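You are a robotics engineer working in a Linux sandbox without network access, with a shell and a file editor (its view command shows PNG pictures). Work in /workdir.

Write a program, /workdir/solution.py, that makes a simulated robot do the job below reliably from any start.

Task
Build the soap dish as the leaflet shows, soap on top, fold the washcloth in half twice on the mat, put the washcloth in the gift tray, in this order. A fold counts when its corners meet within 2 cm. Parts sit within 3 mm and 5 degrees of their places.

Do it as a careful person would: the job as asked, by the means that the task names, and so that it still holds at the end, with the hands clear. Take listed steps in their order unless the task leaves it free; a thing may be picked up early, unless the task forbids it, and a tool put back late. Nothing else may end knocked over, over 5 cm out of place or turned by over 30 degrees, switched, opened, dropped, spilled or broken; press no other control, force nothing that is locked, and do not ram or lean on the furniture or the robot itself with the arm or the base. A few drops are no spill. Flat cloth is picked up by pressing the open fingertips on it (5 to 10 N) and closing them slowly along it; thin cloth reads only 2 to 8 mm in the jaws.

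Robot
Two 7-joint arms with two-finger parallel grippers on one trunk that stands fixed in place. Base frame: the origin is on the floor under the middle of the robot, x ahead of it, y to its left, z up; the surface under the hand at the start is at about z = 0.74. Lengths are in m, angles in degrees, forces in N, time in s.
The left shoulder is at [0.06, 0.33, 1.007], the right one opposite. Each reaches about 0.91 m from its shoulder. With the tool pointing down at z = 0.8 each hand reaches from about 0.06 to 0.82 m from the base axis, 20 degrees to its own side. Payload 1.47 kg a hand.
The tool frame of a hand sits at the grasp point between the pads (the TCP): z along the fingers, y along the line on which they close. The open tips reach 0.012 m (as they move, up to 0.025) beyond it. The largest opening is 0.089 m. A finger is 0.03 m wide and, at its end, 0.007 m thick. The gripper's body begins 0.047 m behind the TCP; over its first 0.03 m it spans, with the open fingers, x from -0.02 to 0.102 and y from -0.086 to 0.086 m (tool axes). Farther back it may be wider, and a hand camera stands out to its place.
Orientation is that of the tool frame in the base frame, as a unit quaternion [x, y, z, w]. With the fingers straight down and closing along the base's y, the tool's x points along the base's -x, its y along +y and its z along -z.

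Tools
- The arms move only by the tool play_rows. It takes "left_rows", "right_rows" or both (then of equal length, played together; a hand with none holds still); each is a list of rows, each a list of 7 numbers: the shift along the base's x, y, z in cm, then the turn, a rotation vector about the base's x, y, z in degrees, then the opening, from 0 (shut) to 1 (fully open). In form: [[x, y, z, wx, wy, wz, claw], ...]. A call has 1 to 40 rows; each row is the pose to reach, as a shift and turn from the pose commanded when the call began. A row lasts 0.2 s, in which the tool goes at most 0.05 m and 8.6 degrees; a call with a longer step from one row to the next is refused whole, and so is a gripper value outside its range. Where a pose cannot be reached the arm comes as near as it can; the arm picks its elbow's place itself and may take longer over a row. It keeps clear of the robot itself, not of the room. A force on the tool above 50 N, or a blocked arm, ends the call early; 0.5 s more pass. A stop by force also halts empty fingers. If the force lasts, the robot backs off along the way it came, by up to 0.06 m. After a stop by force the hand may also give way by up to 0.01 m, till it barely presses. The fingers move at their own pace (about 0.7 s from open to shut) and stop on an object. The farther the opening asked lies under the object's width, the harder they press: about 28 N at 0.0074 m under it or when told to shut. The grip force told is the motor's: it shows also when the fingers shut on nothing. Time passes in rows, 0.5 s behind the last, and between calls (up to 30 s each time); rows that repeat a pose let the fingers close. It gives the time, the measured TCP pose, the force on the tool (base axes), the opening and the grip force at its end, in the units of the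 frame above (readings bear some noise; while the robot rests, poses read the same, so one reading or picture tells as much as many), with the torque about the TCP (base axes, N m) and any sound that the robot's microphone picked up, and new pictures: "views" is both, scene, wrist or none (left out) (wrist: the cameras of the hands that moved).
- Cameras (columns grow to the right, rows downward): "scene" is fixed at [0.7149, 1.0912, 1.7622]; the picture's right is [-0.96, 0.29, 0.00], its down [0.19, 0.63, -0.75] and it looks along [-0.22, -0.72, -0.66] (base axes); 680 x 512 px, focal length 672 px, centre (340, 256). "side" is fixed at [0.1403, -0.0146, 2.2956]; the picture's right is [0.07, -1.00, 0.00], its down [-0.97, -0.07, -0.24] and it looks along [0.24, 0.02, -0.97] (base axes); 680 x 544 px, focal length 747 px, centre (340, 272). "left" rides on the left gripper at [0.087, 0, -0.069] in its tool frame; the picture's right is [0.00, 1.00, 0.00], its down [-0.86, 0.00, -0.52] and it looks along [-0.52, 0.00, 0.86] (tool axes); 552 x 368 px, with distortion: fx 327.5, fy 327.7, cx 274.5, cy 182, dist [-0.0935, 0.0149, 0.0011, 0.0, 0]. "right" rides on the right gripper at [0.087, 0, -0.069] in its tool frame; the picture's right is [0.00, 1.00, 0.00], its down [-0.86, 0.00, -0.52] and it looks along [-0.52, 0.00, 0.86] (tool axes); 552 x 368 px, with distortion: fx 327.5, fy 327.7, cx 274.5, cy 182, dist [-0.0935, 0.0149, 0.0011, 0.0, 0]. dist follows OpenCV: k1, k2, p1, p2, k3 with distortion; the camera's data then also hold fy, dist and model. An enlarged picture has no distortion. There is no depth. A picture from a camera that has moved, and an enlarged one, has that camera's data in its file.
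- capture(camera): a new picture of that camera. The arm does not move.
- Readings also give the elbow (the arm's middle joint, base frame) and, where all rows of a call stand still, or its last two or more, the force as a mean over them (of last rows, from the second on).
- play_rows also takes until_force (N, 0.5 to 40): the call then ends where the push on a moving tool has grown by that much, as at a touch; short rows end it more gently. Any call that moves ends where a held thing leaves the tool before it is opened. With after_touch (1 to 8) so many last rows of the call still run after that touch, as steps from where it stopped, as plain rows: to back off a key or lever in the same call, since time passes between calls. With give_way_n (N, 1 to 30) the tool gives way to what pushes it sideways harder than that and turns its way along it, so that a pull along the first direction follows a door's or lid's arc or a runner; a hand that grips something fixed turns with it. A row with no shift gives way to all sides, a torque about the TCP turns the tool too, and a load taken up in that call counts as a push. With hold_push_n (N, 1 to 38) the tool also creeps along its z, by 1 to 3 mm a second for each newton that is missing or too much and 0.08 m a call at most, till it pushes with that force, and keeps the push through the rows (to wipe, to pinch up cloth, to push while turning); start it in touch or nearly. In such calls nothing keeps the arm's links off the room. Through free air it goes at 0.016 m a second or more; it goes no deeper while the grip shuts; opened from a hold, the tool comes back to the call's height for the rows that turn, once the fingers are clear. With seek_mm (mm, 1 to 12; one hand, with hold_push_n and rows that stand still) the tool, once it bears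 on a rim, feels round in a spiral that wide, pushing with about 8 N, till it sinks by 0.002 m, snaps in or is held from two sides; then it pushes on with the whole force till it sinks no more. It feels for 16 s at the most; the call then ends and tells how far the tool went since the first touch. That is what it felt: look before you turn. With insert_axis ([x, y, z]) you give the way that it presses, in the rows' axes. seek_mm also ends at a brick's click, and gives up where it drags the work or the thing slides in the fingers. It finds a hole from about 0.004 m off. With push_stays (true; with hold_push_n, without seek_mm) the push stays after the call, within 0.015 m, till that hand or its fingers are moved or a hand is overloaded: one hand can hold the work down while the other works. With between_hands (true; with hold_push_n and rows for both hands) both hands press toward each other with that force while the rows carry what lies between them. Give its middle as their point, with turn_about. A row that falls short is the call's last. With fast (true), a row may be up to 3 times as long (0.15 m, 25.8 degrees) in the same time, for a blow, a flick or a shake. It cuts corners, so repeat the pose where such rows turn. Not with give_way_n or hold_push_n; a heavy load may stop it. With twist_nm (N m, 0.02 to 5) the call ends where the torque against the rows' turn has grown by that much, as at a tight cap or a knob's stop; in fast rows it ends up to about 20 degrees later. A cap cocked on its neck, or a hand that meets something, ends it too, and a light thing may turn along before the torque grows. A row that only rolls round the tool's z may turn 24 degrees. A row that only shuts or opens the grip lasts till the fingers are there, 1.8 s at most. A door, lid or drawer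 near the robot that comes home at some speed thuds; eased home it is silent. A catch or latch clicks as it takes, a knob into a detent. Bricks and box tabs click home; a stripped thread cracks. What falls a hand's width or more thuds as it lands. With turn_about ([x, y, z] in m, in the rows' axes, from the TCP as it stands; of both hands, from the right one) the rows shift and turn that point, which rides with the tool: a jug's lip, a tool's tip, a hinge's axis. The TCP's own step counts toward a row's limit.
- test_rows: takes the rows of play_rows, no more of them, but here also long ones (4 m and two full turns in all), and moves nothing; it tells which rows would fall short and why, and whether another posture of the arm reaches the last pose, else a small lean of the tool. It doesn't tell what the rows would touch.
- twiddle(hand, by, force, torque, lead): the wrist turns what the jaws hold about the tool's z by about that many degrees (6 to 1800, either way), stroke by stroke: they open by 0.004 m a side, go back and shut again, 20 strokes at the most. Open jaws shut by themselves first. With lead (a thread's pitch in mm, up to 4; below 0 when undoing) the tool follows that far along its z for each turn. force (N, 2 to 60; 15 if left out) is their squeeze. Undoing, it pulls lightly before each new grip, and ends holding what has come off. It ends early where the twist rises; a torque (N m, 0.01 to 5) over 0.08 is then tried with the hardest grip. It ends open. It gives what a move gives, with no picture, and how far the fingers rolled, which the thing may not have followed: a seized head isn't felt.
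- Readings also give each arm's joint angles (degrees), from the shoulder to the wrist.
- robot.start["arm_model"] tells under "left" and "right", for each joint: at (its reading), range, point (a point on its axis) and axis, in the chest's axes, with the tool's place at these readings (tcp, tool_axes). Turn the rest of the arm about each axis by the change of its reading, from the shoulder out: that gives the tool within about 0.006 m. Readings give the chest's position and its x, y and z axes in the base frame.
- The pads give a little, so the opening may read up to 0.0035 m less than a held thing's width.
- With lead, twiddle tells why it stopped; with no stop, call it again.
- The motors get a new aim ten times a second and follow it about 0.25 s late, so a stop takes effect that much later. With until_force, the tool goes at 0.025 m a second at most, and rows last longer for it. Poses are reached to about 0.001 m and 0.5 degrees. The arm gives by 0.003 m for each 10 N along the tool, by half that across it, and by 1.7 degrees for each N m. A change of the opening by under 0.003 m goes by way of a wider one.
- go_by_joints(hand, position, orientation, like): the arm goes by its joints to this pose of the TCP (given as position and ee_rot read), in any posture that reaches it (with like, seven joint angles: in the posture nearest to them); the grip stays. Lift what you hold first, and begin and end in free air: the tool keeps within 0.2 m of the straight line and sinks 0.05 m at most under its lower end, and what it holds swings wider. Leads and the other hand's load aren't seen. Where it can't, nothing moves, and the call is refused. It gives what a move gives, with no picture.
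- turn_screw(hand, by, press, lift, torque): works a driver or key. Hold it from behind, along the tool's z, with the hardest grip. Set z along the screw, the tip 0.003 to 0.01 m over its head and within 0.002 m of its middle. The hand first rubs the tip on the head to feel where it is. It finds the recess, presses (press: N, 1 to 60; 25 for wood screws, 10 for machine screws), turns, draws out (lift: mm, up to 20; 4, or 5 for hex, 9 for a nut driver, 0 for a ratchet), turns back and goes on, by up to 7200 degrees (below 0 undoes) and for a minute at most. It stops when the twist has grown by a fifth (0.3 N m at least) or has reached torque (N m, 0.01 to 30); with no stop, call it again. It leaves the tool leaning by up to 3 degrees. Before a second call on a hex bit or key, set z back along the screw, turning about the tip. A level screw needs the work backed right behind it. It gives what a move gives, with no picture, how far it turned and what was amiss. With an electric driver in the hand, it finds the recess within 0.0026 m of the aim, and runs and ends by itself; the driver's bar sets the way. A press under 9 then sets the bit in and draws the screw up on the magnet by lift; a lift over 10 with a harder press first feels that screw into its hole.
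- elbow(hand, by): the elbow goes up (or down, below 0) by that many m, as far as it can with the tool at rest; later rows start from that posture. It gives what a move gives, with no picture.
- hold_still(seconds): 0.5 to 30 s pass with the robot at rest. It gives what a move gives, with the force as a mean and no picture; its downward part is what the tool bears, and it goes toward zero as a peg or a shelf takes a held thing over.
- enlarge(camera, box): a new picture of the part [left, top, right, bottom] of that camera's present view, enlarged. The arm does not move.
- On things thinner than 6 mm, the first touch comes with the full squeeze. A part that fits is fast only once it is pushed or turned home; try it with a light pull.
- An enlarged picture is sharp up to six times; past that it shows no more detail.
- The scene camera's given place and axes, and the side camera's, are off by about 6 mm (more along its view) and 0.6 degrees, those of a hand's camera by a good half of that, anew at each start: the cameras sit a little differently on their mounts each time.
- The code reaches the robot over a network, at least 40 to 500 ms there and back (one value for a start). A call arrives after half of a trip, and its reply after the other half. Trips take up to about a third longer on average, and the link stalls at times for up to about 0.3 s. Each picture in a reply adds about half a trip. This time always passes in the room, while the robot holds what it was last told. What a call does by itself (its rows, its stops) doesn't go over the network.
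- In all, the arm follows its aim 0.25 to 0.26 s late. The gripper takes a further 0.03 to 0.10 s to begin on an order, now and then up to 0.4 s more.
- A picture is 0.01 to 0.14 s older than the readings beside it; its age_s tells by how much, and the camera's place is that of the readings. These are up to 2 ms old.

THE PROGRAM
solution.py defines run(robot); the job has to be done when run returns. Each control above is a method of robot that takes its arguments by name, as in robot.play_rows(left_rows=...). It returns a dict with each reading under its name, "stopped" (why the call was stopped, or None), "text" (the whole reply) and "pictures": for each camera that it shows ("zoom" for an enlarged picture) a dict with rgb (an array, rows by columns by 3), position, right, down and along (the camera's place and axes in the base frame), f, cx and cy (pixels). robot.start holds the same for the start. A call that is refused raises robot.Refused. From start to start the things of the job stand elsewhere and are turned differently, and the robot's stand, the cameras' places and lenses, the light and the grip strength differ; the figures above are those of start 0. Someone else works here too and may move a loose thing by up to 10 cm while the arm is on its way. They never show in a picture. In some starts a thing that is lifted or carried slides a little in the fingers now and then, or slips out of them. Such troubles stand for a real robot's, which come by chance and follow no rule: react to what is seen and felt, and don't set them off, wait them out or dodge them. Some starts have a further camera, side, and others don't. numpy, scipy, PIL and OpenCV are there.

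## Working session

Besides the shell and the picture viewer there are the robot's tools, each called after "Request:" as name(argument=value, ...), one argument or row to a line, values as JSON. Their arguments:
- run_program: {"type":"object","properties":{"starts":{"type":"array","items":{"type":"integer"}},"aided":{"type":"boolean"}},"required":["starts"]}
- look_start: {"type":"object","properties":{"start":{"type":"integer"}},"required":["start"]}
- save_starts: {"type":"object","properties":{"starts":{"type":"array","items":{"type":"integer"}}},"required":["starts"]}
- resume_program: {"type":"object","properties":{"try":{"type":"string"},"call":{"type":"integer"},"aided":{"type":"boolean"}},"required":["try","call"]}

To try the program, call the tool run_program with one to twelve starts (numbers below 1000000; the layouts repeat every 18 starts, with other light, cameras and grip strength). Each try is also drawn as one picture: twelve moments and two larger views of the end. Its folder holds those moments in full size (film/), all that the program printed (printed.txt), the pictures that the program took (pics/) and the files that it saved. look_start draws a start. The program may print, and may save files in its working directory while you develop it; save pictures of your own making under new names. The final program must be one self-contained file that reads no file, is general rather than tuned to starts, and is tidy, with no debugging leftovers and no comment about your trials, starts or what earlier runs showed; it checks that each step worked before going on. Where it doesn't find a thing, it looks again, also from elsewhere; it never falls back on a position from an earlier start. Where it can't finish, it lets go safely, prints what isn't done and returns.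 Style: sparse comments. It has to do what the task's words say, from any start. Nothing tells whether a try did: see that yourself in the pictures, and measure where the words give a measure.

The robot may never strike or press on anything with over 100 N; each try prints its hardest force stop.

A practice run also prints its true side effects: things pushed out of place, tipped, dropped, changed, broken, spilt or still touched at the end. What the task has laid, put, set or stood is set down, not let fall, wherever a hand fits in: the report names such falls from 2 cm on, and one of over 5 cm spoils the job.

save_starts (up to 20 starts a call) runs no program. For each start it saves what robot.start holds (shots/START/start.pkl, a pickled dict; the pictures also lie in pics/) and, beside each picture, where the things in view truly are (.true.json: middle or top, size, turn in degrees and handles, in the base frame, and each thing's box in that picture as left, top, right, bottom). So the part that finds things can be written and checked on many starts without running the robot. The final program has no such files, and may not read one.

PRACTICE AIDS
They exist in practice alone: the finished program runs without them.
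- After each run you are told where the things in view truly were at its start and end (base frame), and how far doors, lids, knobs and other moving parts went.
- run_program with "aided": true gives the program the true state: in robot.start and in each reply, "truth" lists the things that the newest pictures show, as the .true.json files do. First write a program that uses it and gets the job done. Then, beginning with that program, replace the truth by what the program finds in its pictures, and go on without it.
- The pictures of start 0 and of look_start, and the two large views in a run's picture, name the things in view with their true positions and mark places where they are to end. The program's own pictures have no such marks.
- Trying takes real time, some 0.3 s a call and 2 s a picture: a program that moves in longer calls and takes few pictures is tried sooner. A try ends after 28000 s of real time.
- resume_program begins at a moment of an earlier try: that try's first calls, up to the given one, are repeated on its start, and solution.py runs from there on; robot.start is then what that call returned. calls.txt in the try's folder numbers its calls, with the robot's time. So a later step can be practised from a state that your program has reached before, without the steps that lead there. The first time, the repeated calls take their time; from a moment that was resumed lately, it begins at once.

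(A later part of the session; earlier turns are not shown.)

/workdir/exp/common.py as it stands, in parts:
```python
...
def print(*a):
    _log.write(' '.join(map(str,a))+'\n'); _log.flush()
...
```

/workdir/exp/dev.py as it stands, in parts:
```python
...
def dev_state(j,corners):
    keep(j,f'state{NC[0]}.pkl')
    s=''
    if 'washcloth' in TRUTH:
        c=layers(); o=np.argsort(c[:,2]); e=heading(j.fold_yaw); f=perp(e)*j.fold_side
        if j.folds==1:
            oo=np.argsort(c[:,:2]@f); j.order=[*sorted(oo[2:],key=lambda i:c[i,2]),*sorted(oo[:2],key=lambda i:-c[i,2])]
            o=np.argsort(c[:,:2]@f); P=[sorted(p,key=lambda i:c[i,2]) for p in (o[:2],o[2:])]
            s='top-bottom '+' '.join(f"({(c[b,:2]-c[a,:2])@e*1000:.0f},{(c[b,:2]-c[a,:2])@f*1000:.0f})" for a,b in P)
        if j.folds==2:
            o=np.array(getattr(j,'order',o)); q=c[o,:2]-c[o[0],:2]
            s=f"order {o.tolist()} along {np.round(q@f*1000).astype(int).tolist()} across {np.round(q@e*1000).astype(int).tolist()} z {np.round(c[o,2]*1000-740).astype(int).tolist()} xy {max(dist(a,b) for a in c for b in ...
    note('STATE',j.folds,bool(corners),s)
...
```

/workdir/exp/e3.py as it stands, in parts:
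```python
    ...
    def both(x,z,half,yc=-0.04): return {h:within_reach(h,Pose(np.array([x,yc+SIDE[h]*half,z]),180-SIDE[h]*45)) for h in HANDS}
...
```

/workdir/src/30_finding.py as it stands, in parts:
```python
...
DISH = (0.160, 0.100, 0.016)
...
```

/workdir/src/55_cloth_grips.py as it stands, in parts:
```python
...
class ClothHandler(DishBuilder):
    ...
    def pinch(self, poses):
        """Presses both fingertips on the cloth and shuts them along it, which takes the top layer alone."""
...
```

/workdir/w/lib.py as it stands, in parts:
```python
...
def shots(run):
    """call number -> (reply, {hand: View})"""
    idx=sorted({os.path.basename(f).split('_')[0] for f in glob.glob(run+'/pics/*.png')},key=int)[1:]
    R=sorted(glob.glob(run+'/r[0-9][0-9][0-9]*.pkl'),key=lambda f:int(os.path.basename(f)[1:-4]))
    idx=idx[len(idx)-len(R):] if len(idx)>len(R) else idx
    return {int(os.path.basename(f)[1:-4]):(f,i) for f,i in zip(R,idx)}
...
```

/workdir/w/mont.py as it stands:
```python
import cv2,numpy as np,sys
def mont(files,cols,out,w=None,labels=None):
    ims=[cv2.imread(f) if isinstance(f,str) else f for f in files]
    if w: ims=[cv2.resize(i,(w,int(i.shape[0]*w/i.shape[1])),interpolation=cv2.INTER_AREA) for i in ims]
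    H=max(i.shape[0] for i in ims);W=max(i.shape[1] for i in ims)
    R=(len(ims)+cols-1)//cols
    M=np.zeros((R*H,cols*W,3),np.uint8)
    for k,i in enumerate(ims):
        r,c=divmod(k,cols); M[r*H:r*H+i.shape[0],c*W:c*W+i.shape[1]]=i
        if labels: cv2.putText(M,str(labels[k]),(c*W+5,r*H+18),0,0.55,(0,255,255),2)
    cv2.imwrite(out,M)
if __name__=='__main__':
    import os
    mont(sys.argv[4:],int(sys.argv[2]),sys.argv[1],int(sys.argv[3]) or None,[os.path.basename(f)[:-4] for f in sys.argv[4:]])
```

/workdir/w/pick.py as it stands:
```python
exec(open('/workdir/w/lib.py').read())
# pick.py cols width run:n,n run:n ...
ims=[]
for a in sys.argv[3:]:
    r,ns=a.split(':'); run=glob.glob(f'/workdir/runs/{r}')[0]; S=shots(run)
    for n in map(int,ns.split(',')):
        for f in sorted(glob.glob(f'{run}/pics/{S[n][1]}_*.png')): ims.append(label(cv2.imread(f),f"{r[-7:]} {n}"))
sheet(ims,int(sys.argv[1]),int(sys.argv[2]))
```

Request:
run_program(
  starts=[36,37,38,41,42,44,48,52],
  aided=true,
)

```text
start 36: the program ran to its end; ended at 895 s after 443 calls; force stops 0; side effects: none; picture: runs/080_start36/film.png
truly, at the start (base frame, m): slat middle [0.403, 0.363, 0.748], turned 105.0 degrees; slat middle [0.499, 0.493, 0.748], turned -110.0 degrees; slat middle [0.47, 0.079, 0.75], turned -99.0 degrees; slat middle [0.611, -0.007, 0.75], turned 156.0 degrees; slat middle [0.536, -0.074, 0.75], turned 140.0 degrees; slat middle [0.431, 0.251, 0.748], turned -61.0 degrees; orange soap middle [0.611, -0.426, 0.757], turned 67.0 degrees; washcloth middle [0.668, 0.293, 0.759], its own corners [[0.671, 0.287, 0.743], [0.7, 0.17, 0.743], [0.569, 0.339, 0.743], [0.737, 0.418, 0.744]], 34% lying open; mat top [0.562, -0.04, 0.742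], turned 90.0 degrees; gift tray inside top [0.611, -0.426, 0.744], turned -105.0 degrees; soap dish middle [0.452, -0.382, 0.752], turned 75.0 degrees; gift tray middle [0.549, -0.409, 0.752], turned 75.0 degrees
truly, at the end (base frame, m): slat middle [0.461, -0.358, 0.761], turned -107.0 degrees; slat middle [0.468, -0.333, 0.761], turned -107.0 degrees; slat middle [0.446, -0.408, 0.761], turned -107.0 degrees; slat middle [0.438, -0.433, 0.761], turned 73.0 degrees; slat middle [0.431, -0.458, 0.761], turned 73.0 degrees; slat middle [0.453, -0.383, 0.761], turned -107.0 degrees; orange soap middle [0.449, -0.395, 0.783], turned 73.0 degrees; washcloth middle [0.592, -0.423, 0.757], its own corners [[0.519, -0.493, 0.747], [0.511, -0.49, 0.759], [0.513, -0.482, 0.766], [0.522, -0.479, 0.747]], 25% lying open; mat top [0.562, -0.04, 0.742], turned 90.0 degrees; gift tray inside top [0.611, -0.427, 0.744], turned -105.0 degrees; soap dish middle [0.449, -0.395, 0.752], turned 73.0 degrees; gift tray middle [0.549, -0.41, 0.752], turned 75.0 degrees; brown soap bar middle [0.18, -0.769, 1.139], turned 89.0 degrees
Stopped, as the gift tray is nowhere to be seen. Not done: the last check of the dish.

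start 37: the program ran to its end; ended at 574 s after 271 calls; force stops 0; side effects: none; picture: runs/080_start37/film.png
truly, at the start (base frame, m): slat middle [0.539, 0.262, 0.748], turned 18.0 degrees; slat middle [0.441, 0.154, 0.75], turned 7.0 degrees; slat middle [0.478, 0.267, 0.748], turned 157.0 degrees; slat middle [0.709, 0.022, 0.75], turned 77.0 degrees; slat middle [0.565, -0.041, 0.75], turned -79.0 degrees; slat middle [0.555, 0.138, 0.75], turned 117.0 degrees; orange soap middle [0.67, -0.265, 0.759], turned 124.0 degrees; washcloth middle [0.705, 0.302, 0.761], its own corners [[0.713, 0.301, 0.743], [0.746, 0.19, 0.745], [0.62, 0.372, 0.743], [0.782, 0.431, 0.744]], 35% lying open; mat top [0.612, -0.04, 0.742], turned 90.0 degrees; gift tray inside top [0.67, -0.265, 0.746], turned -48.0 degrees; gift tray middle [0.622, -0.308, 0.753], turned 132.0 degrees; soap dish middle [0.547, -0.375, 0.753], turned 132.0 degrees
truly, at the end (base frame, m): slat middle [0.524, -0.36, 0.762], turned -46.0 degrees; slat middle [0.542, -0.378, 0.762], turned -46.0 degrees; slat middle [0.505, -0.341, 0.763], turned -46.0 degrees; slat middle [0.578, -0.416, 0.762], turned -46.0 degrees; slat middle [0.596, -0.434, 0.762], turned -46.0 degrees; slat middle [0.559, -0.397, 0.762], turned 134.0 degrees; orange soap middle [0.552, -0.389, 0.784], turned 134.0 degrees; washcloth middle [0.667, -0.27, 0.758], its own corners [[0.679, -0.366, 0.774], [0.679, -0.373, 0.759], [0.675, -0.372, 0.754], [0.669, -0.364, 0.748]], 27% lying open; mat top [0.612, -0.04, 0.742], turned 90.0 degrees; gift tray inside top [0.67, -0.266, 0.746], turned -48.0 degrees; soap dish middle [0.551, -0.388, 0.753], turned 134.0 degrees; gift tray middle [0.623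, -0.309, 0.753], turned 132.0 degrees
All done.

start 38: the program ran to its end; ended at 1262 s after 586 calls; force stops 0; side effects: none; picture: runs/080_start38/film.png
truly, at the start (base frame, m): slat middle [0.511, 0.125, 0.75], turned 133.0 degrees; slat middle [0.521, 0.418, 0.748], turned 93.0 degrees; slat middle [0.445, 0.423, 0.748], turned 177.0 degrees; slat middle [0.546, -0.077, 0.75], turned 88.0 degrees; slat middle [0.41, 0.087, 0.75], turned 124.0 degrees; slat middle [0.669, -0.067, 0.75], turned 178.0 degrees; orange soap middle [0.467, -0.383, 0.757], turned -94.0 degrees; washcloth middle [0.618, 0.338, 0.759], its own corners [[0.63, 0.34, 0.743], [0.686, 0.237, 0.743], [0.498, 0.367, 0.743], [0.647, 0.488, 0.744]], 37% lying open; mat top [0.562, -0.04, 0.742], turned 90.0 degrees; gift tray inside top [0.467, -0.383, 0.744], turned 94.0 degrees; gift tray middle [0.531, -0.379, 0.752], turned -86.0 degrees; soap dish middle [0.632, -0.372, 0.752], turned -86.0 degrees
truly, at the end (base frame, m): slat middle [0.638, -0.359, 0.761], turned 94.0 degrees; slat middle [0.635, -0.307, 0.761], turned -86.0 degrees; slat middle [0.636, -0.333, 0.761], turned -86.0 degrees; slat middle [0.643, -0.437, 0.761], turned 94.0 degrees; slat middle [0.64, -0.385, 0.761], turned 94.0 degrees; slat middle [0.642, -0.411, 0.761], turned 94.0 degrees; orange soap middle [0.64, -0.372, 0.783], turned -86.0 degrees; washcloth middle [0.47, -0.372, 0.756], its own corners [[0.381, -0.322, 0.751], [0.381, -0.318, 0.756], [0.386, -0.319, 0.767], [0.395, -0.324, 0.747]], 26% lying open; mat top [0.562, -0.04, 0.742], turned 90.0 degrees; gift tray inside top [0.468, -0.383, 0.744], turned 94.0 degrees; gift tray middle [0.532, -0.379, 0.752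], turned -86.0 degrees; soap dish middle [0.639, -0.372, 0.752], turned -86.0 degrees; brown soap bar middle [0.18, -0.769, 1.139], turned 89.0 degrees; brown soap bar middle [0.116, -0.759, 1.139], turned 93.0 degrees
All done.

start 41: the program ran to its end; ended at 1936 s after 870 calls; force stops 0; side effects: none; picture: runs/080_start41/film.png
truly, at the start (base frame, m): slat middle [0.549, 0.333, 0.748], turned -30.0 degrees; slat middle [0.603, 0.409, 0.748], turned 98.0 degrees; slat middle [0.59, 0.093, 0.75], turned 67.0 degrees; slat middle [0.697, 0.184, 0.748], turned -82.0 degrees; slat middle [0.7, 0.006, 0.75], turned -164.0 degrees; slat middle [0.589, -0.109, 0.75], turned 158.0 degrees; orange soap middle [0.666, -0.334, 0.758], turned -161.0 degrees; washcloth middle [0.805, 0.324, 0.757], its own corners [[0.824, 0.32, 0.743], [0.865, 0.211, 0.743], [0.677, 0.343, 0.743], [0.857, 0.486, 0.744]], 42% lying open; mat top [0.712, -0.04, 0.742], turned 90.0 degrees; gift tray inside top [0.666, -0.334, 0.745], turned 27.0 degrees
truly, at the end (base frame, m): slat middle [0.709, -0.501, 0.762], turned -152.0 degrees; slat middle [0.686, -0.513, 0.762], turned 29.0 degrees; slat middle [0.755, -0.476, 0.762], turned 28.0 degrees; slat middle [0.731, -0.489, 0.762], turned -152.0 degrees; slat middle [0.8, -0.451, 0.762], turned -151.0 degrees; slat middle [0.777, -0.464, 0.762], turned 28.0 degrees; orange soap middle [0.744, -0.481, 0.783], turned -151.0 degrees; washcloth middle [0.645, -0.348, 0.758], its own corners [[0.619, -0.45, 0.754], [0.618, -0.441, 0.748], [0.628, -0.438, 0.77], [0.625, -0.449, 0.759]], 26% lying open; mat top [0.712, -0.04, 0.742], turned 90.0 degrees; gift tray inside top [0.666, -0.334, 0.745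], turned 27.0 degrees; gift tray middle [0.695, -0.391, 0.753], turned -153.0 degrees; soap dish middle [0.743, -0.483, 0.752], turned -152.0 degrees
All done.

start 42: the program ran to its end; ended at 613 s after 284 calls; force stops 0; side effects: none; picture: runs/080_start42/film.png
truly, at the start (base frame, m): slat middle [0.538, 0.344, 0.748], turned -164.0 degrees; slat middle [0.428, 0.063, 0.748], turned 175.0 degrees; slat middle [0.618, -0.005, 0.75], turned -109.0 degrees; slat middle [0.483, -0.023, 0.75], turned -170.0 degrees; slat middle [0.657, -0.093, 0.75], turned 134.0 degrees; slat middle [0.547, 0.083, 0.75], turned 105.0 degrees; orange soap middle [0.671, -0.35, 0.758], turned 64.0 degrees; washcloth middle [0.635, 0.31, 0.76], its own corners [[0.646, 0.307, 0.743], [0.68, 0.198, 0.746], [0.568, 0.382, 0.743], [0.721, 0.432, 0.744]], 37% lying open; mat top [0.612, -0.09, 0.742], turned 90.0 degrees; gift tray inside top [0.671, -0.35, 0.745], turned -108.0 degrees; soap dish middle [0.514, -0.298, 0.754], turned 72.0 degrees; gift tray middle [0.61, -0.33, 0.753], turned 72.0 degrees
truly, at the end (base frame, m): slat middle [0.527, -0.246, 0.764], turned 73.0 degrees; slat middle [0.512, -0.295, 0.763], turned 73.0 degrees; slat middle [0.504, -0.32, 0.763], turned -107.0 degrees; slat middle [0.497, -0.345, 0.763], turned 73.0 degrees; slat middle [0.489, -0.37, 0.762], turned 73.0 degrees; slat middle [0.52, -0.27, 0.763], turned 73.0 degrees; orange soap middle [0.509, -0.307, 0.785], turned 73.0 degrees; washcloth middle [0.671, -0.354, 0.762], its own corners [[0.612, -0.266, 0.761], [0.622, -0.267, 0.771], [0.623, -0.276, 0.749], [0.615, -0.269, 0.755]], 24% lying open; mat top [0.612, -0.09, 0.742], turned 90.0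 degrees; gift tray inside top [0.671, -0.35, 0.745], turned -108.0 degrees; soap dish middle [0.508, -0.307, 0.754], turned 73.0 degrees; gift tray middle [0.61, -0.33, 0.753], turned 72.0 degrees
All done.

start 44: the program ran to its end; ended at 634 s after 264 calls; force stops 0; side effects: none; picture: runs/080_start44/film.png
truly, at the start (base frame, m): slat middle [0.38, 0.064, 0.75], turned 48.0 degrees; slat middle [0.432, 0.218, 0.748], turned -141.0 degrees; slat middle [0.419, -0.098, 0.75], turned 96.0 degrees; slat middle [0.402, 0.439, 0.748], turned 94.0 degrees; slat middle [0.592, 0.0, 0.75], turned -85.0 degrees; slat middle [0.395, 0.137, 0.75], turned 78.0 degrees; orange soap middle [0.542, -0.467, 0.757], turned 25.0 degrees; washcloth middle [0.58, 0.342, 0.76], its own corners [[0.583, 0.341, 0.743], [0.632, 0.234, 0.743], [0.465, 0.377, 0.743], [0.625, 0.48, 0.744]], 34% lying open; mat top [0.512, -0.04, 0.742], turned 90.0 degrees; gift tray inside top [0.542, -0.467, 0.744], turned -147.0 degrees; soap dish middle [0.452, -0.328, 0.752], turned 33.0 degrees; gift tray middle [0.507, -0.413, 0.752], turned 33.0 degrees
truly, at the end (base frame, m): slat middle [0.433, -0.347, 0.761], turned 31.0 degrees; slat middle [0.478, -0.321, 0.761], turned -149.0 degrees; slat middle [0.388, -0.374, 0.761], turned 31.0 degrees; slat middle [0.5, -0.308, 0.761], turned 31.0 degrees; slat middle [0.411, -0.361, 0.761], turned -149.0 degrees; slat middle [0.455, -0.334, 0.761], turned 31.0 degrees; orange soap middle [0.444, -0.342, 0.783], turned 31.0 degrees; washcloth middle [0.545, -0.464, 0.758], its own corners [[0.439, -0.463, 0.752], [0.453, -0.483, 0.749], [0.447, -0.444, 0.747], [0.442, -0.457, 0.764]], 26% lying open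; mat top [0.512, -0.04, 0.742], turned 90.0 degrees; gift tray inside top [0.542, -0.467, 0.744], turned -147.0 degrees; soap dish middle [0.444, -0.341, 0.752], turned 31.0 degrees; gift tray middle [0.507, -0.414, 0.752], turned 33.0 degrees
All done.

start 48: the program ran to its end; ended at 1523 s after 590 calls; force stops 0; side effects: none; picture: runs/080_start48/film.png
truly, at the start (base frame, m): slat middle [0.458, 0.237, 0.748], turned -93.0 degrees; slat middle [0.447, 0.186, 0.748], turned 74.0 degrees; slat middle [0.556, 0.331, 0.748], turned -92.0 degrees; slat middle [0.524, 0.069, 0.748], turned 115.0 degrees; slat middle [0.573, -0.027, 0.75], turned 102.0 degrees; slat middle [0.431, -0.01, 0.748], turned 139.0 degrees; orange soap middle [0.56, -0.347, 0.759], turned -40.0 degrees; washcloth middle [0.68, 0.16, 0.759], its own corners [[0.695, 0.163, 0.743], [0.751, 0.06, 0.743], [0.546, 0.182, 0.743], [0.703, 0.31, 0.744]], 39% lying open; mat top [0.612, -0.19, 0.742], turned 90.0 degrees; gift tray inside top [0.56, -0.347, 0.746], turned 148.0 degrees; soap dish middle [0.648, -0.207, 0.754], turned -32.0 degrees; gift tray middle [0.594, -0.293, 0.754], turned -32.0 degrees
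truly, at the end (base frame, m): slat middle [0.62, -0.192, 0.763], turned 145.0 degrees; slat middle [0.642, -0.206, 0.763], turned -35.0 degrees; slat middle [0.599, -0.177, 0.763], turned 145.0 degrees; slat middle [0.663, -0.221, 0.763], turned 145.0 degrees; slat middle [0.706, -0.251, 0.763], turned 145.0 degrees; slat middle [0.684, -0.236, 0.763], turned 145.0 degrees; orange soap middle [0.654, -0.214, 0.785], turned -35.0 degrees; washcloth middle [0.561, -0.351, 0.761], its own corners [[0.467, -0.375, 0.749], [0.464, -0.387, 0.753], [0.462, -0.386, 0.762], [0.468, -0.373, 0.773]], 25% lying open; mat top [0.612, -0.19, 0.742], turned 90.0 degrees; gift tray inside top [0.56, -0.347, 0.746], turned 148.0 degrees
All done.

start 52: the program ran to its end; ended at 1114 s after 507 calls; force stops 0; side effects: none; picture: runs/080_start52/film.png
truly, at the start (base frame, m): slat middle [0.397, 0.236, 0.748], turned -103.0 degrees; slat middle [0.436, 0.374, 0.748], turned -56.0 degrees; slat middle [0.628, -0.056, 0.75], turned 140.0 degrees; slat middle [0.522, 0.101, 0.748], turned 100.0 degrees; slat middle [0.361, 0.116, 0.748], turned 124.0 degrees; slat middle [0.464, 0.013, 0.75], turned -34.0 degrees; orange soap middle [0.52, -0.397, 0.758], turned 0.0 degrees; washcloth middle [0.556, 0.247, 0.76], its own corners [[0.563, 0.243, 0.743], [0.61, 0.142, 0.743], [0.457, 0.269, 0.743], [0.599, 0.388, 0.744]], 32% lying open; mat top [0.512, -0.09, 0.742], turned 90.0 degrees; gift tray inside top [0.52, -0.397, 0.745], turned -172.0 degrees; soap dish middle [0.497, -0.234, 0.754], turned 8.0 degrees; gift tray middle [0.511, -0.334, 0.753], turned 8.0 degrees
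truly, at the end (base frame, m): slat middle [0.47, -0.24, 0.764], turned -171.0 degrees; slat middle [0.444, -0.244, 0.764], turned -171.0 degrees; slat middle [0.547, -0.229, 0.764], turned -171.0 degrees; slat middle [0.521, -0.232, 0.764], turned 9.0 degrees; slat middle [0.495, -0.236, 0.764], turned 9.0 degrees; slat middle [0.573, -0.224, 0.764], turned 9.0 degrees; orange soap middle [0.508, -0.234, 0.785], turned 9.0 degrees; washcloth middle [0.517, -0.384, 0.757], its own corners [[0.432, -0.328, 0.754], [0.424, -0.33, 0.759], [0.437, -0.33, 0.767], [0.442, -0.325, 0.748]], 27% lying open; mat top [0.512, -0.09, 0.742], turned 90.0 degrees; gift tray inside top [0.521, -0.397, 0.745], turned -172.0 degrees; gift tray middle [0.512, -0.334, 0.753], turned 8.0 degrees; soap dish middle [0.508, -0.234, 0.754], turned 9.0 degrees
All done.
```

```bash
cd /workdir; cat > w/seq.sh <<'E'
#!/bin/bash
for d in /workdir/runs/$1*; do echo "== $(basename $d) $(grep -c . $d/calls.txt) calls; dish: $(sed '/DISH DONE/q' $d/log.txt | grep -E 'TROUBLE|STOP|FAILED|CRASH' | cut -d' ' -f1,3- | cut -c1-60 | tr '\n' ';')"; sed -n '/DISH DONE/,$p' $d/log.txt | grep -E "STATE|TROUBLE|pair |taut|^#[0-9]+ t[0-9]+ cloth|STOP|FAILED|CRASH|ALL DONE|posture|REOPEN [12]| pull " | sed -E 's/.*STATE 2 (T|F).* xy ([0-9]*) xyz.*/S2\1:\2/; s/.*STATE ([0-9]) (T|F).*/S\1\2/; s/.*TROUBLE the washcloth slipped.*/SLIP/; s/.*TROUBLE the fingers missed.*/MISS/; s/.*TROUBLE the fingers did not pinch.*/NOPINCH/; s/.*TROUBLE the fingers did not take both.*/ONE/; s/.*TROUBLE the washcloth is not where.*/NOTWHERE/; s/^(#[0-9]*) .*(TROUBLE|STOP|FAILED|REOPEN) (.{1,45}).*/[\1 \2 \3]/; s/.* pair .*/pair/; s/.* pull .*/pull/; s/.* posture .*/posture/; s/.*taut (0\.[0-9]{1,3}).*/t\1/; s/.* cloth ([0-9.]{1,4}).*/|\1/;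 s/ S0F//' | tr '\n' ' ' | sed 's/S0F //g'; echo; done
E
chmod +x w/seq.sh; w/seq.sh 080
```

```text
== 080_start36 443 calls; dish: #65 STOP stopped in row 13 (right hand): the held thing left;#65 TROUBLE a part slipped out of the fingers;#123 STOP stopped in row 18 (left hand): the held thing left;#123 TROUBLE a part slipped out of the fingers;
|0.33 |0.75 pair t0.137 |1 S0T |0.49 S1T ONE |0.49 S1T |0.25 S2T:11 pull posture |0.24 S2T:13 pull |0.24 S2T:13 pull |0.24 S2T:13 [#293 REOPEN 2 the folded washcloth cannot be got to the t] pair t0.054 |0.34 pair t0.148 |0.46 pair [#338 STOP stopped in row 6 (right hand): the held thing] t0.130 |0.89 pair t0.143 |1.00 S0T |0.49 S1T |0.26 S2T:14 pull |0.25 S2T:17 |0.25 S2T:16 [#431 TROUBLE the dish is not where it was] [#438 FAILED the gift tray is nowhere to be seen] 
== 080_start37 271 calls; dish: 
|0.35 |0.46 pair t0.125 |1.00 S0T |0.50 S1T |0.25 S2T:17 pull |0.25 S2T:16 posture |0.25 S2T:13 #266 t567 ALL DONE 
== 080_start38 586 calls; dish: 
|0.37 |0.78 pair t0.146 [#197 STOP stopped in row 24 (left hand): the held thing] SLIP |0.87 pair NOPINCH |0.86 pair NOPINCH |0.87 |0.54 pair MISS |0.53 |0.46 |0.44 MISS |0.44 |0.4 pair t0.138 |1.00 S0T |0.50 S1T |0.26 S2T:16 pull |0.25 S2T:17 pull |0.26 S2T:23 pull |0.25 S2T:33 [#421 REOPEN 2 the folded washcloth cannot be got to the t] pair t0.068 |0.33 pair [#446 STOP stopped in row 1 (left hand): the arm was blo] [#446 TROUBLE an arm was held up with the washcloth] |0.32 |0.47 |0.50 pair t0.105 |0.80 pair t0.142 |1.00 S0T |0.50 S1T |0.26 S2T:15 pull |0.25 S2T:16 |0.25 S2T:15 #581 t1256 ALL DONE 
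== 080_start41 870 calls; dish: #24 TROUBLE the grip missed;
|0.40 |0.77 pair [#226 STOP stopped in row 3 (right hand): the held thing] SLIP |0.81 pair NOPINCH |0.83 pair [#257 STOP stopped in row 13 (right hand): the held thin] SLIP |0.32 |0.41 pair t0.134 |0.51 pair t0.114 |0.97 S0T |0.49 S1T [#324 REOPEN 1 the washcloth lies badly for the second fol] pair t0.123 |0.98 S0T |0.49 S1T |0.25 S2T:7 pull |0.24 S2T:10 pull |0.24 S2T:10 pull |0.24 S2T:11 [#405 REOPEN 2 the folded washcloth cannot be got to the t] |0.44 |0.46 pair t0.127 |0.38 |0.59 pair MISS |0.58 |0.56 |0.57 |0.40 |0.46 |0.57 |0.46 |0.44 pair NOPINCH |0.44 pair NOPINCH |0.45 pair t0.149 |0.59 pair t0.138 |1.00 S0T |0.49 S1T |0.24 S2T:11 pull |0.24 S2T:14 pull |0.24 S2T:13 pull |0.24 S2T:17 [#719 REOPEN 2 the folded washcloth cannot be got to the t] |0.48 pair t0.151 |0.49 pair [#758 STOP stopped in row 6 (left hand): the held thing ] SLIP |0.60 pair t0.070 |0.53 pair t0.135 |0.99 S0T |0.49 S1T |0.25 S2T:13 pull |0.24 S2T:13 |0.24 S2T:15 #865 t1930 ALL DONE 
== 080_start42 284 calls; dish: 
|0.40 [#178 STOP stopped in row 5 (left hand): the held thing ] |0.52 pair t0.113 t0.115 |0.96 pair t0.137 |0.99 S0T |0.48 S1T |0.24 S2T:13 pull |0.24 S2T:13 |0.24 S2T:15 #279 t606 ALL DONE 
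== 080_start44 264 calls; dish: 
|0.33 |0.77 pair t0.126 |1.00 S0T |0.51 S1T |0.27 S2T:37 pull |0.26 S2T:30 |0.25 S2T:39 #259 t626 ALL DONE 
== 080_start48 590 calls; dish: #111 TROUBLE something is in the fingers' way;#142 STOP stopped in row 7 (right hand): the held thing left;#142 TROUBLE a part slipped out of the fingers;
|0.37 pair MISS |0.37 [#194 STOP stopped in row 17 (left hand): the held thing] SLIP |0.29 pair MISS |0.30 |0.47 pair [#236 STOP stopped in row 6 (right hand): the held thing] t0.143 |0.87 pair t0.136 |0.99 S0T |0.50 S1T |0.25 S2T:17 pull |0.24 S2T:20 pull |0.25 S2T:24 pull [#326 STOP stopped in row 5 (left hand): the held thing ] |0.25 S2T:28 [#333 REOPEN 2 the folded washcloth cannot be got to the t] |0.50 pair t0.129 t0.133 |0.50 pair t0.125 |0.99 S0T |0.50 S1T [#387 REOPEN 1 the washcloth lies badly for the second fol] pair t0.128 |0.99 S0T |0.50 S1T |0.25 S2T:20 pull |0.25 S2T:26 pull |0.25 S2T:29 [#455 REOPEN 2 the folded washcloth cannot be got to the t] |0.39 pair t0.149 |0.42 pair t0.128 |0.91 pair t0.137 |0.99 S0T |0.50 S1T |0.25 S2T:12 pull |0.25 S2T:17 |0.25 S2T:15 #585 t1514 ALL DONE 
== 080_start52 507 calls; dish: 
|0.31 |0.66 pair t0.147 |0.99 S0T |0.50 S1T |0.27 S2T:49 pull |0.29 S2F:70 [#217 REOPEN 2 the washcloth does not have its due shape] pair NOPINCH |0.3 |0.43 pair t0.141 |0.99 S0T |0.50 S1T |0.25 S2T:12 pull |0.24 S2T:12 pull |0.24 S2T:13 pull |0.24 S2T:12 pull |0.24 S2T:12 pull |0.24 S2T:13 [#383 REOPEN 2 the folded washcloth cannot be got to the t] pair t0.065 |0.33 pair t0.148 |0.45 pair t0.136 |0.98 S0T |0.49 S1T |0.25 S2T:17 pull |0.25 S2T:15 |0.25 S2T:19 #502 t1108 ALL DONE 
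```

```bash
cd /workdir; for s in 36 38 41 48 52 37 42; do echo "== $s"; sed -n '/DISH DONE/,$p' runs/080_start$s/log.txt | awk '/TRUE/{t=$0} /STATE 2/{match(t,/\[\[.*\]\]/); print "   ", substr(t,RSTART,RLENGTH)} /clamp | pull |REOPEN 2/{print}' | cut -c1-130 | head -${N:-14}; done
```

```text
== 36
    [[426, -199, 759], [422, -197, 752], [424, -188, 745], [427, -189, 765]]
#244 t478 clamp [[0.4206 -0.1755] -175.2 -0.08137] 4.847
#244 t478 pull right [0.4419 -0.04319 0.742] [-0.09794 0.1121 0] 184.8
    [[330, -93, 754], [328, -90, 746], [333, -80, 734], [332, -84, 759]]
#261 t509 clamp [[0.3276 -0.0671] -174.6 0.01188] 5.366
#261 t509 pull right [0.3437 0.05942 0.74] [-0.005098 0.005264 0] 185.4
    [[337, -104, 755], [334, -102, 747], [336, -91, 739], [336, -93, 760]]
#277 t536 clamp [[0.3308 -0.07925] -168.9 0.007298] 11.08
#277 t536 pull right [0.3378 0.04644 0.74] [-0.009514 0.008197 0] 191.1
    [[338, -110, 756], [336, -108, 747], [336, -97, 739], [336, -98, 760]]
#293 t564 clamp [[0.3308 -0.08644] -163.5 0.006009] 16.54
#293 t564 REOPEN 2 the folded washcloth cannot be got to the table's edge
    [[425, -201, 748], [423, -198, 759], [423, -187, 764], [425, -189, 745]]
#401 t806 clamp [[0.4194 -0.1744] -176 -0.07985] 3.979
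== 38
    [[426, -197, 745], [422, -183, 763], [420, -196, 757], [426, -198, 750]]
#379 t798 clamp [[0.4163 -0.1731] -176.5 -0.0779] 3.493
#379 t798 pull right [0.4435 -0.04467 0.742] [-0.09426 0.1103 0] 3.493
    [[341, -99, 742], [331, -89, 760], [335, -104, 753], [340, -104, 748]]
#393 t828 clamp [[0.3318 -0.08008] -174.3 0.006652] 5.701
#393 t828 pull right [0.3503 0.0485 0.74] [-0.01025 0.01073 0] 5.701
    [[341, -105, 742], [327, -91, 758], [334, -111, 752], [340, -110, 747]]
#407 t855 clamp [[0.3295 -0.08653] -169.4 0.007786] 10.6
#407 t855 pull right [0.3409 0.04385 0.74] [-0.009016 0.008575 0] 190.6
    [[344, -112, 742], [319, -93, 754], [336, -119, 753], [342, -117, 748]]
#421 t881 clamp [[0.3282 -0.09522] -164.4 0.007856] 15.6
#421 t881 REOPEN 2 the folded washcloth cannot be got to the table's edge
    [[428, -205, 751], [426, -202, 756], [427, -191, 766], [426, -190, 745]]
#551 t1187 clamp [[0.4218 -0.1799] -174.2 -0.08424] 5.756
== 41
    [[526, -178, 744], [523, -180, 750], [523, -182, 761], [523, -175, 767]]
#367 t807 clamp [[0.5205 -0.1581] -177.3 -0.02979] 2.661
#367 t807 pull left [0.5457 -0.03081 0.7414] [-0.04684 0.05442 0] 182.7
    [[486, -128, 741], [484, -136, 746], [484, -138, 758], [483, -132, 764]]
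#379 t826 clamp [[0.4801 -0.1127] -174.5 0.009844] 5.466
#379 t826 pull left [0.4969 0.01505 0.74] [-0.007137 0.007364 0] 5.466
    [[487, -135, 741], [487, -143, 746], [486, -145, 758], [484, -137, 764]]
#392 t846 clamp [[0.4798 -0.1212] -168.3 0.008682] 11.69
#392 t846 pull left [0.4899 0.005045 0.74] [-0.008161 0.007253 0] 11.69
    [[489, -143, 742], [490, -152, 747], [490, -154, 758], [487, -144, 764]]
#405 t867 clamp [[0.4821 -0.1301] -162.7 0.005032] 17.27
#405 t867 REOPEN 2 the folded washcloth cannot be got to the table's edge
    [[527, -176, 744], [533, -178, 772], [531, -186, 757], [527, -186, 751]]
#681 t1511 clamp [[0.5263 -0.1614] -175 -0.03626] 4.958
== 48
    [[432, -65, 744], [436, -52, 767], [427, -62, 756], [430, -68, 749]]
#296 t711 clamp [[0.4286 -0.03949] 174.3 -0.03922] -5.67
#296 t711 pull left [0.4738 0.08081 0.74] [-0.05587 0.08823 0] 174.3
    [[385, 5, 738], [383, 21, 764], [379, 5, 751], [383, 1, 743]]
#308 t736 clamp [[0.3789 0.03097] 179.2 0.01197] -0.8367
#308 t736 pull left [0.4141 0.1546 0.74] [-0.005021 0.00692 0] 179.2
    [[390, -6, 742], [386, 14, 764], [386, -6, 754], [390, -10, 747]]
#320 t760 clamp [[0.3827 0.02004] -174.1 0.006841] 5.894
#320 t760 pull left [0.4071 0.1475 0.74] [-0.01009 0.01181 0] 185.9
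    [[402, -19, 743], [393, 3, 764], [398, -20, 755], [402, -24, 748]]
#333 t786 clamp [[0.3902 0.001134] -163.2 -0.003604] 16.82
#333 t786 REOPEN 2 the folded washcloth cannot be got to the table's edge
    [[432, -63, 745], [433, -52, 768], [425, -67, 756], [429, -72, 752]]
#430 t1102 clamp [[0.4268 -0.04459] 172.3 -0.03812] -7.701
== 52
    [[369, -121, 757], [370, -122, 751], [372, -115, 745], [370, -73, 767]]
#202 t419 clamp [[0.373 -0.09688] 171.6 -0.08493] -8.372
#202 t419 pull right [0.42 0.04015 0.742] [-0.1005 0.2055 0] 171.6
    [[290, 56, 754], [290, 56, 748], [291, 63, 743], [278, 125, 766]]
#217 t453 REOPEN 2 the washcloth does not have its due shape
    [[370, -113, 745], [367, -122, 752], [367, -120, 762], [374, -112, 772]]
#294 t640 clamp [[0.3676 -0.09609] 172.3 -0.07916] -7.684
#294 t640 pull right [0.4192 0.02831 0.742] [-0.09501 0.1739 0] 172.3
    [[286, 54, 742], [284, 42, 749], [283, 44, 758], [289, 51, 768]]
#309 t671 clamp [[0.2837 0.06816] 177.3 0.00702] -2.679
#309 t671 pull right [0.3228 0.1946 0.74] [-0.009943 0.01493 0] 177.3
    [[284, 56, 740], [282, 43, 747], [281, 45, 758], [286, 52, 768]]
#325 t703 clamp [[0.2788 0.06908] -177.5 0.01188] 2.47
#325 t703 pull right [0.3075 0.1973 0.74] [-0.005103 0.006312 0] 182.5
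== 37
    [[481, -157, 768], [479, -166, 756], [476, -161, 751], [476, -149, 745]]
#236 t498 clamp [[0.4757 -0.1423] -175.3 -0.08626] 4.672
#236 t498 pull left [0.4984 -0.006889 0.742] [-0.1027 0.1228 0] 184.7
    [[381, -42, 764], [381, -50, 752], [378, -45, 746], [382, -34, 736]]
#249 t521 clamp [[0.3769 -0.02488] -172.2 0.01234] 7.779
    [[679, -366, 774], [679, -373, 759], [675, -372, 754], [669, -364, 748]]
== 42
    [[412, -146, 759], [416, -134, 768], [417, -139, 743], [414, -144, 752]]
#249 t541 clamp [[0.4147 -0.1219] 172.1 -0.02572] -7.902
#249 t541 pull left [0.4655 0.001843 0.742] [-0.04237 0.07866 0] 172.1
    [[368, -76, 753], [372, -65, 763], [377, -67, 735], [371, -74, 747]]
#262 t562 clamp [[0.3719 -0.05029] 172.7 0.01763] -7.253
    [[612, -266, 761], [622, -267, 771], [623, -276, 749], [615, -269, 755]]
```

```bash
cd /workdir && for s in 36 37 38 41 42 44 48 52; do echo "== $s"; sed -n '/DISH DONE/,$p' runs/080_start$s/log.txt | awk '/STATE 1 True/{f=1;c=0;d=$6" "$7" "$8} f&&/scoop/{c++; if(c==2){sc=$4}} f&&/PROBE arc/{match($0,/\] 0.00[0-9]*/); op=substr($0,RSTART+2,RLENGTH-2); match($0,/along \[[^]]*\]/); arc=substr($0,RSTART+6,RLENGTH-6)} /sides 2/{sd=$5" "$6" "$7" "$8} f&&/STATE 2/{match($0,/along.*/); print $1,d,sc,op,arc,"->",substr($0,RSTART+6), sd; f=0}' | sed 's/top-bottom//; s/xyz [0-9]*//' ; done; sed -n '/#4[23][0-9]/p' runs/080_start36/log.txt | cut -c1-200 | tail -22
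```

```text
== 36
#244  (-2,3) (-2,0) [[0.0044 0.0047 [0, 2, -6, -10] -> [0, 9, 11, 1] across [0, -3, 1, 3] z [5, 12, 19, 25] xy 11  [0.149 0.157 0.148 0.144]
#401  (-2,2) (-0,2) [[0.0044 0.0039 [0, 7, -4, -12] -> [0, 12, 9, -2] across [0, -1, -3, -2] z [5, 8, 19, 24] xy 14  [0.143 0.156 0.151 0.147]
== 37
#236  (-3,2) (-0,2) [[0.0047 0.0048 [0, 4, 5, -8] -> [0, 12, 17, 8] across [0, -1, 2, 4] z [5, 11, 16, 28] xy 17  [0.149 0.161 0.148 0.144]
== 38
#379  (-1,-2) (-1,0) [[0.0046 0.0032 [0, 2, -8, -20] -> [0, 1, -1, -14] across [0, 0, -6, -3] z [5, 10, 17, 23] xy 16  [0.146 0.153 0.155 0.148]
#551  (-3,2) (-0,4) [[0.0049 0.0035 [0, 12, 2, -9] -> [0, 15, 12, 1] across [0, 0, -1, 1] z [5, 11, 16, 26] xy 15  [0.144 0.159 0.149 0.148]
== 41
#367  (-1,0) (-2,-1) [[0.0044 0.0049 [0, -1, -8, -14] -> [0, 2, 4, -3] across [0, -3, -3, -3] z [4, 10, 21, 27] xy 7  [0.148 0.152 0.149 0.144]
#681  (-0,3) (-0,2) [[0.0047 0.0055 [0, 4, -1, -14] -> [0, 10, 10, 3] across [0, -1, 3, 6] z [4, 11, 17, 32] xy 11  [0.148 0.154 0.145 0.144]
#837  (-2,-1) (-1,-1) [[0.004 0.0038 [0, -1, -6, -16] -> [0, 6, 6, -6] across [0, -2, 5, 4] z [4, 12, 17, 27] xy 13  [0.145 0.155 0.145 0.149]
== 42
#249  (-3,2) (-3,1) [[0.0048 0.004 [0, 2, -5, -11] -> [0, 5, 8, -5] across [0, -2, -4, -2] z [3, 12, 19, 28] xy 13  [0.146 0.156 0.149 0.143]
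== 44
#214  (-4,6) (29,9) [[0.0048 0.0032 [0, 9, -10, -17] -> [0, 20, 9, -4] across [0, 31, 4, 9] z [5, 12, 13, 24] xy 37  [0.155 0.158 0.157 0.146]
== 48
#296  (-6,-1) (-2,-1) [[0.0044 0.0032 [0, 0, -12, -20] -> [0, 3, -2, -13] across [0, -2, -5, 3] z [4, 9, 16, 27] xy 17  [0.147 0.15 0.152 0.145]
#430  (-3,-1) (-3,-0) [[0.0051 0.0028 [0, 0, -9, -23] -> [0, 9, 5, -11] across [0, -2, -6, 0] z [5, 12, 16, 28] xy 20  [0.145 0.155 0.155 0.144]
#558  (-7,1) (-3,2) [[0.0042 0.0048 [0, 3, -6, -13] -> [0, 9, 7, -3] across [0, -2, -6, 0] z [5, 11, 19, 30] xy 12  [0.147 0.153 0.154 0.145]
== 52
#202  (-5,1) (-1,-1) [[0.0041 0.0027 [0, 2, -9, -55] -> [0, 7, 6, -41] across [0, -1, -2, -8] z [5, 11, 17, 27] xy 49  [0.146 0.172 0.149 0.146]
#294  (-6,2) (-0,-1) [[0.0046 0.0048 [0, 2, -8, -17] -> [0, 9, 7, -2] across [0, -2, -2, 4] z [5, 12, 22, 32] xy 12  [0.146 0.157 0.152 0.144]
#470  (-6,0) (-0,-1) [[0.0045 0.0028 [0, 0, -5, -20] -> [0, 9, 10, -5] across [0, -1, -2, 4] z [5, 12, 18, 23] xy 17  [0.145 0.159 0.151 0.146]
#425 t854 PROBE shut P<331.0,-48.1,775.3 y-81.4 l46.4,-15.7> [1.6 0 2.6] 0.0104 along [0, 12, 10, -1] across [0, -7, -9, -8] z [32, 42, 50, 51] xy 14
#430 t872 cloth 0.25 <589.9,-422.0,756.0 y-6.7 s0.00> [0.1538 0.159] [<654.0,-498.5,756.0 y-47.3 s0.65> <675.5,-353.3,756.0 y34.9 s0.95> <526.0,-349.8,756.0 y128.8 s0.94> <507.8,-491.4,756.0 y-140.5 s
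#430 t872 sides 2 [0.15 0.143 0.146 0.147] 0.9066
#430 t872 STATE 2 True order [3, 0, 1, 2] along [0, 14, 12, 4] across [0, -1, -10, -9] z [7, 7, 19, 26] xy 16 xyz 23
#430 t872 STEP DONE
#431 t874 soap rough <447.7,-395.0,796.1 y72.0 s0.72>
#431 t874 dish <461.8,-373.5,760.6 y434.6 s0.40>
#431 t874 TROUBLE the dish is not where it was
#434 t878 tray None
#435 t881 tray None
#436 t883 tray None
#437 t886 tray None
#438 t888 tray None
#438 t888 FAILED the gift tray is nowhere to be seen
```

```bash
cd /workdir && sed -n '/DISH DONE/,$p' runs/080_start44/log.txt | grep -E "STATE|sides|TRUE|corner|pinched" | cut -c1-220 | sed -n '8,22p'; python3 - <<'E'
exec(open('/workdir/w/lib.py').read())
for r,lo,hi in (('080_start44',180,230),('080_start52',185,210),('080_start36',428,440)):
    print(r,[n for n in shots('runs/'+r) if lo<=n<=hi])
E
grep -n "def soap_error" -B2 -A22 src/50_dish.py; grep -n "def locate_dish" -A28 src/50_dish.py; grep -n "def find_tray" -A26 src/30_finding.py
```

```text
#175 t408 pinched [[P<326.2,146.7,768.4 y-101.4 l0.7,-0.7> 0.006] [P<429.9,-66.3,771.1 y175.0 l0.4,0.6> 0.0065]]
   TRUE [[374, 136, 747], [369, -159, 748], [652, -169, 760], [671, 120, 748]] open 0.98 top 0.76 d01 295 d23 290 d02 413 d13 411 d03 297 d12 283
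#185 t437 sides 0 [0.302 0.298 0.29 0.298] 0.961
#185 t437 STATE 0 True 
#186 t441 corner <373.5,137.4,745.0 y134.6 s1.00> <371.1,136.4,745.0 y134.8 s1.00>
#186 t441 corner <675.6,122.4,745.0 y37.5 s1.00> <677.1,118.4,745.0 y37.4 s1.00>
#186 t441 corner <367.8,-160.6,745.0 y-137.2 s1.00> <365.4,-157.5,745.0 y-137.7 s1.00>
#186 t441 corner <657.6,-175.6,745.0 y-54.0 s1.00> <661.3,-164.4,745.0 y-39.5 s0.69>
#190 t457 pinched [[P<521.8,107.0,770.4 y-93.4 l0.3,-0.0> 0.0078] [P<511.1,-139.1,770.3 y88.7 l0.1,0.2> 0.0083]]
   TRUE [[396, 118, 752], [389, -179, 753], [361, -167, 745], [401, 124, 745]] open 0.52 top 0.764 d01 297 d23 294 d02 287 d13 303 d03 8 d12 30
#197 t478 sides 1 [0.153 0.293 0.16 0.302] 0.925
#197 t478 STATE 1 True top-bottom (-4,6) (29,9)
#199 t486 corner <396.6,123.1,749.0 y135.2 s0.69> <393.2,115.5,749.0 y148.0 s0.44>
   TRUE [[365, -176, 753], [391, -189, 752], [361, -167, 745], [370, -163, 764]] open 0.28 top 0.774 d01 29 d23 10 d02 10 d13 33 d03 14 d12 37
#214 t520 sides 2 [0.155 0.158 0.157 0.146] 0.8972
080_start44 [184, 185, 186, 196, 197, 199, 207, 209, 211, 214, 216, 222, 224, 228]
080_start52 [185, 187, 195, 197, 199, 202, 204]
080_start36 [430, 431, 434, 435, 436, 437, 438]
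412-        self.seat(k, *self.fetch(slat, self.pocket(k)))
413-
414:    def soap_error(self):
415-        """The soap on the slats, and how far it lies from its place, where 1 is too far."""
416-        view = self.look("right", self.dish.p, 0.24)
417-        soap = find_soap(view, self.dish.p, 0.11, self.soap_place().p[2])
418-        if not soap or self.dish.outside(soap.p, DISH) > 0:
419-            return None, None
420-        self.refit_dish(view, 0.01, [(soap, SOAP)])
421-        note("soap", soap, self.dish.local(soap.p) * 1000, wrap(soap.yaw - self.dish.yaw, 180))  # DEV
422-        return soap, max(dist(soap.p, self.dish.p) / 0.0018, abs(wrap(soap.yaw - self.dish.yaw, 180)) / 3)
423-
424-    def locate_soap(self):
425-        for target in (self.tray.point(BIG_BAY), self.tray.p, *(self.mat.point(x, y) for y in (-0.4, -0.2, 0) for x in (-0.1, 0.1))):
426-            for _ in range(3):
427-                soap = find_soap(self.look("right", target, 0.25), target, 0.15, self.floor_under(target) + SOAP[2])
428-                if not soap:
429-                    break
430-                if dist(soap.p, target) < 0.025:
431-                    return soap
432-                target = soap.p
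433-        raise Failed("the soap is nowhere to be seen")
434-
435-    def add_soap(self, soap):
436-        hand, plan = "right", self.plan_carry("right", soap, self.soap_place(), SOAP_GRIP)
123:    def locate_dish(self, views=()):
124-        self.locate_tray(views)
125-        self.doubtful = False
126-        guess = dish_in(self.tray)
127-        if self.dish:
128-            self.dish = replace(guess, p=at(guess.p, self.dish.p[2]), yaw=self.dish.yaw + wrap(guess.yaw - self.dish.yaw, 180))
129-            if not self.covered:
130-                self.inspect_dish()
131-        else:
132-            self.dish = self.calibrate("right", self.round_views("right", guess, 0.865), DISH_RIM, guess, 0.008, 0.022)
133-            if not self.dish:
134-                raise Failed("the dish is not in its compartment")
135-
136-    def note_slats(self, view):
137-        """Replaces what was known of the slats and the cloth by what this view shows."""
138-        found = find_slats(view, self.mat, self.tray, self.mat.p, (0.3, 0.62), 0.0025)
139-        ends = [np.array([s.point(0.05), s.point(-0.05)]) for s in self.slats]
140-        self.slats = [s for s, e in zip(self.slats, ends) if not view.sees(e, 12).all()]
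141-        for slat in found:
142-            same = [s for s in self.slats if s.outside(slat.p, SLAT) < 0.008]
143-            if all(slat.score > s.score for s in same):
144-                self.slats = [s for s in self.slats if all(s is not q for q in same)] + [slat]
145-        plan = Plan(view, self.mat.p, (0.4, 0.62), 0.755, 0.005)
146-        old = self.cloth_points[~view.sees(np.c_[self.cloth_points, np.full(len(self.cloth_points), plan.z)])]
147-        self.cloth_points = np.r_[old, plan.points[(plan.green > 0.5) & (plan.points[..., 0] > self.mat.p[0] - 0.2)][:, :2]]
148-
149-    def locate_slats(self):
150-        self.slats = []
151-        for hand, offset in (("left", (-0.02, 0.33)), ("right", (-0.02, -0.05)), ("left", (-0.08, 0.15)), ("left", (0.1, 0.42)), ("right", (0, -0.35))):
76:def find_tray(views, mat):
77-    """Its x points from the dish's compartment to the big one."""
78-    plan = mosaic(views, mat.p, (0.4, 0.7), TABLE_Z + TRAY[2], 0.005)
79-    warm, yaws = plan.warm * on_table(mat, plan.points, -0.04), np.arange(0, 180, 4)
80-    tray = best_spot(plan, box_means(2 * warm - plan.seen, plan.cell, yaws, TRAY)
81-                     - box_means(warm, plan.cell, yaws, grown(TRAY, 0.03), hole=grown(TRAY, 0.008)), yaws)
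82-    if tray.score < 0.6:
83-        return None
84-    view = best_view(views, TRAY_RIM, tray)
85-    ways = [refine(view, TRAY_RIM, replace(tray, yaw=tray.yaw + flip), 0.025, 4) for flip in (0, 180)]
86-    return max(ways, key=lambda way: way.score + search_edges(view, DISH_RIM, dish_in(way), 0.02, (-4, 0, 4)).score)
87-
88-
89-def dish_in(tray):
90-    return Spot(at(tray.point(DISH_BAY), 0.761), tray.yaw + 90)
91-
92-
93-def find_slats(view, mat, tray, centre, half, cell):
94-    """Rough places of the slats outside the tray; the cloth may hide part of one."""
95-    plan = Plan(view, centre, half, 0.756, cell)
96-    off_tray = tray.outside(plan.points, TRAY) > 0.008
97-    wood = plan.warm * off_tray * plan.sample(ramp(view.rgb[..., 0], 90, 130))
98-    body = wood + 0.35 * plan.green - plan.pale - plan.dark
99-    yaws = np.arange(0, 180, 5)
100-    scores = box_means(body, cell, yaws, (0.084, 0.010)) - box_means(
101-        plan.warm * off_tray, cell, yaws, grown(SLAT, 0.022), hole=grown(SLAT, 0.01))
102-    scores, turns = scores.max(0) * on_table(mat, plan.points), yaws[scores.argmax(0)]
```

```bash
cd /workdir && python3 w/pick.py 3 552 080_start44:185,197,199,214 080_start52:202 080_start36:430,431,434,435; grep -n "def refit_dish" -A22 src/50_dish.py; grep -E "^#[0-9]+ t[0-9]+ (dish|tray|soap) " runs/080_start36/log.txt | tail -14 | cut -c1-150
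```

```text
92:    def refit_dish(self, view, span=0.004, hidden_by=()):
93-        boxes = [(self.pocket(k), SLAT) for k in self.filled]
94-        tops = [rim(rectangle(SLAT[1::-1], (POCKETS[k], 0)), SLAT[2] - POCKET_DEPTH, 0.004) for k in self.filled]
95-        shape = in_sight(view, np.concatenate([in_sight(view, DISH_RIM, self.dish, boxes), *tops]), self.dish, hidden_by)
96-        dish = refine(view, shape, self.dish, span, span * 400, 1e-5)
97-        note("dish", dish)  # DEV
98-        if dish.score < (0.3 if dist(dish.p, self.dish.p) < 0.002 else 0.45):
99-            self.doubtful = True
100-            raise Failed("the dish is not where it was")
101-        self.dish = dish
102-
103-    def slat_in(self, view, k):
104-        """Whether a slat lies in that pocket, as far as the picture shows."""
105-        pocket = self.pocket(k)
106-        slat, _ = fit_spot([view], SLAT_RIM, pocket, reaches=(3, 2))
107-        top, *gaps = np.median(view.sample(view.log[..., 1], view.project(
108-            [[pocket.point(x, y) for x in np.linspace(-0.04, 0.04, 21)] for y in (0, -0.011, 0.011)])), axis=1)
109-        gap = min(gaps)
110-        off = max(dist(slat.point(x), pocket.point(x)) for x in (-0.044, 0.044))
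111-        note("slat_in", k, round(slat.score, 2), round(off * 1000, 1), round(float(top - gap), 2))  # DEV
112-        return slat.score > 0.55 and off < 0.002 and top > gap + 0.12
113-
114-    def inspect_dish(self):
#148 t280 dish <448.8,-395.6,760.6 y433.2 s0.82>
#149 t282 soap rough <609.7,-427.0,770.6 y66.0 s0.69>
#156 t293 dish <449.2,-395.7,760.6 y433.3 s0.72>
#162 t302 soap rough <447.2,-395.7,796.1 y72.0 s0.62>
#162 t302 dish <448.5,-395.2,760.6 y433.5 s0.75>
#162 t302 soap <448.4,-394.5,797.0 y72.8 s0.76> [0.626 0.3311] -0.6484
#418 t840 tray <549.0,-410.0,765.3 y344.5 s0.87>
#431 t874 soap rough <447.7,-395.0,796.1 y72.0 s0.72>
#431 t874 dish <461.8,-373.5,760.6 y434.6 s0.40>
#434 t878 tray None
#435 t881 tray None
#436 t883 tray None
#437 t886 tray None
#438 t888 tray None
```

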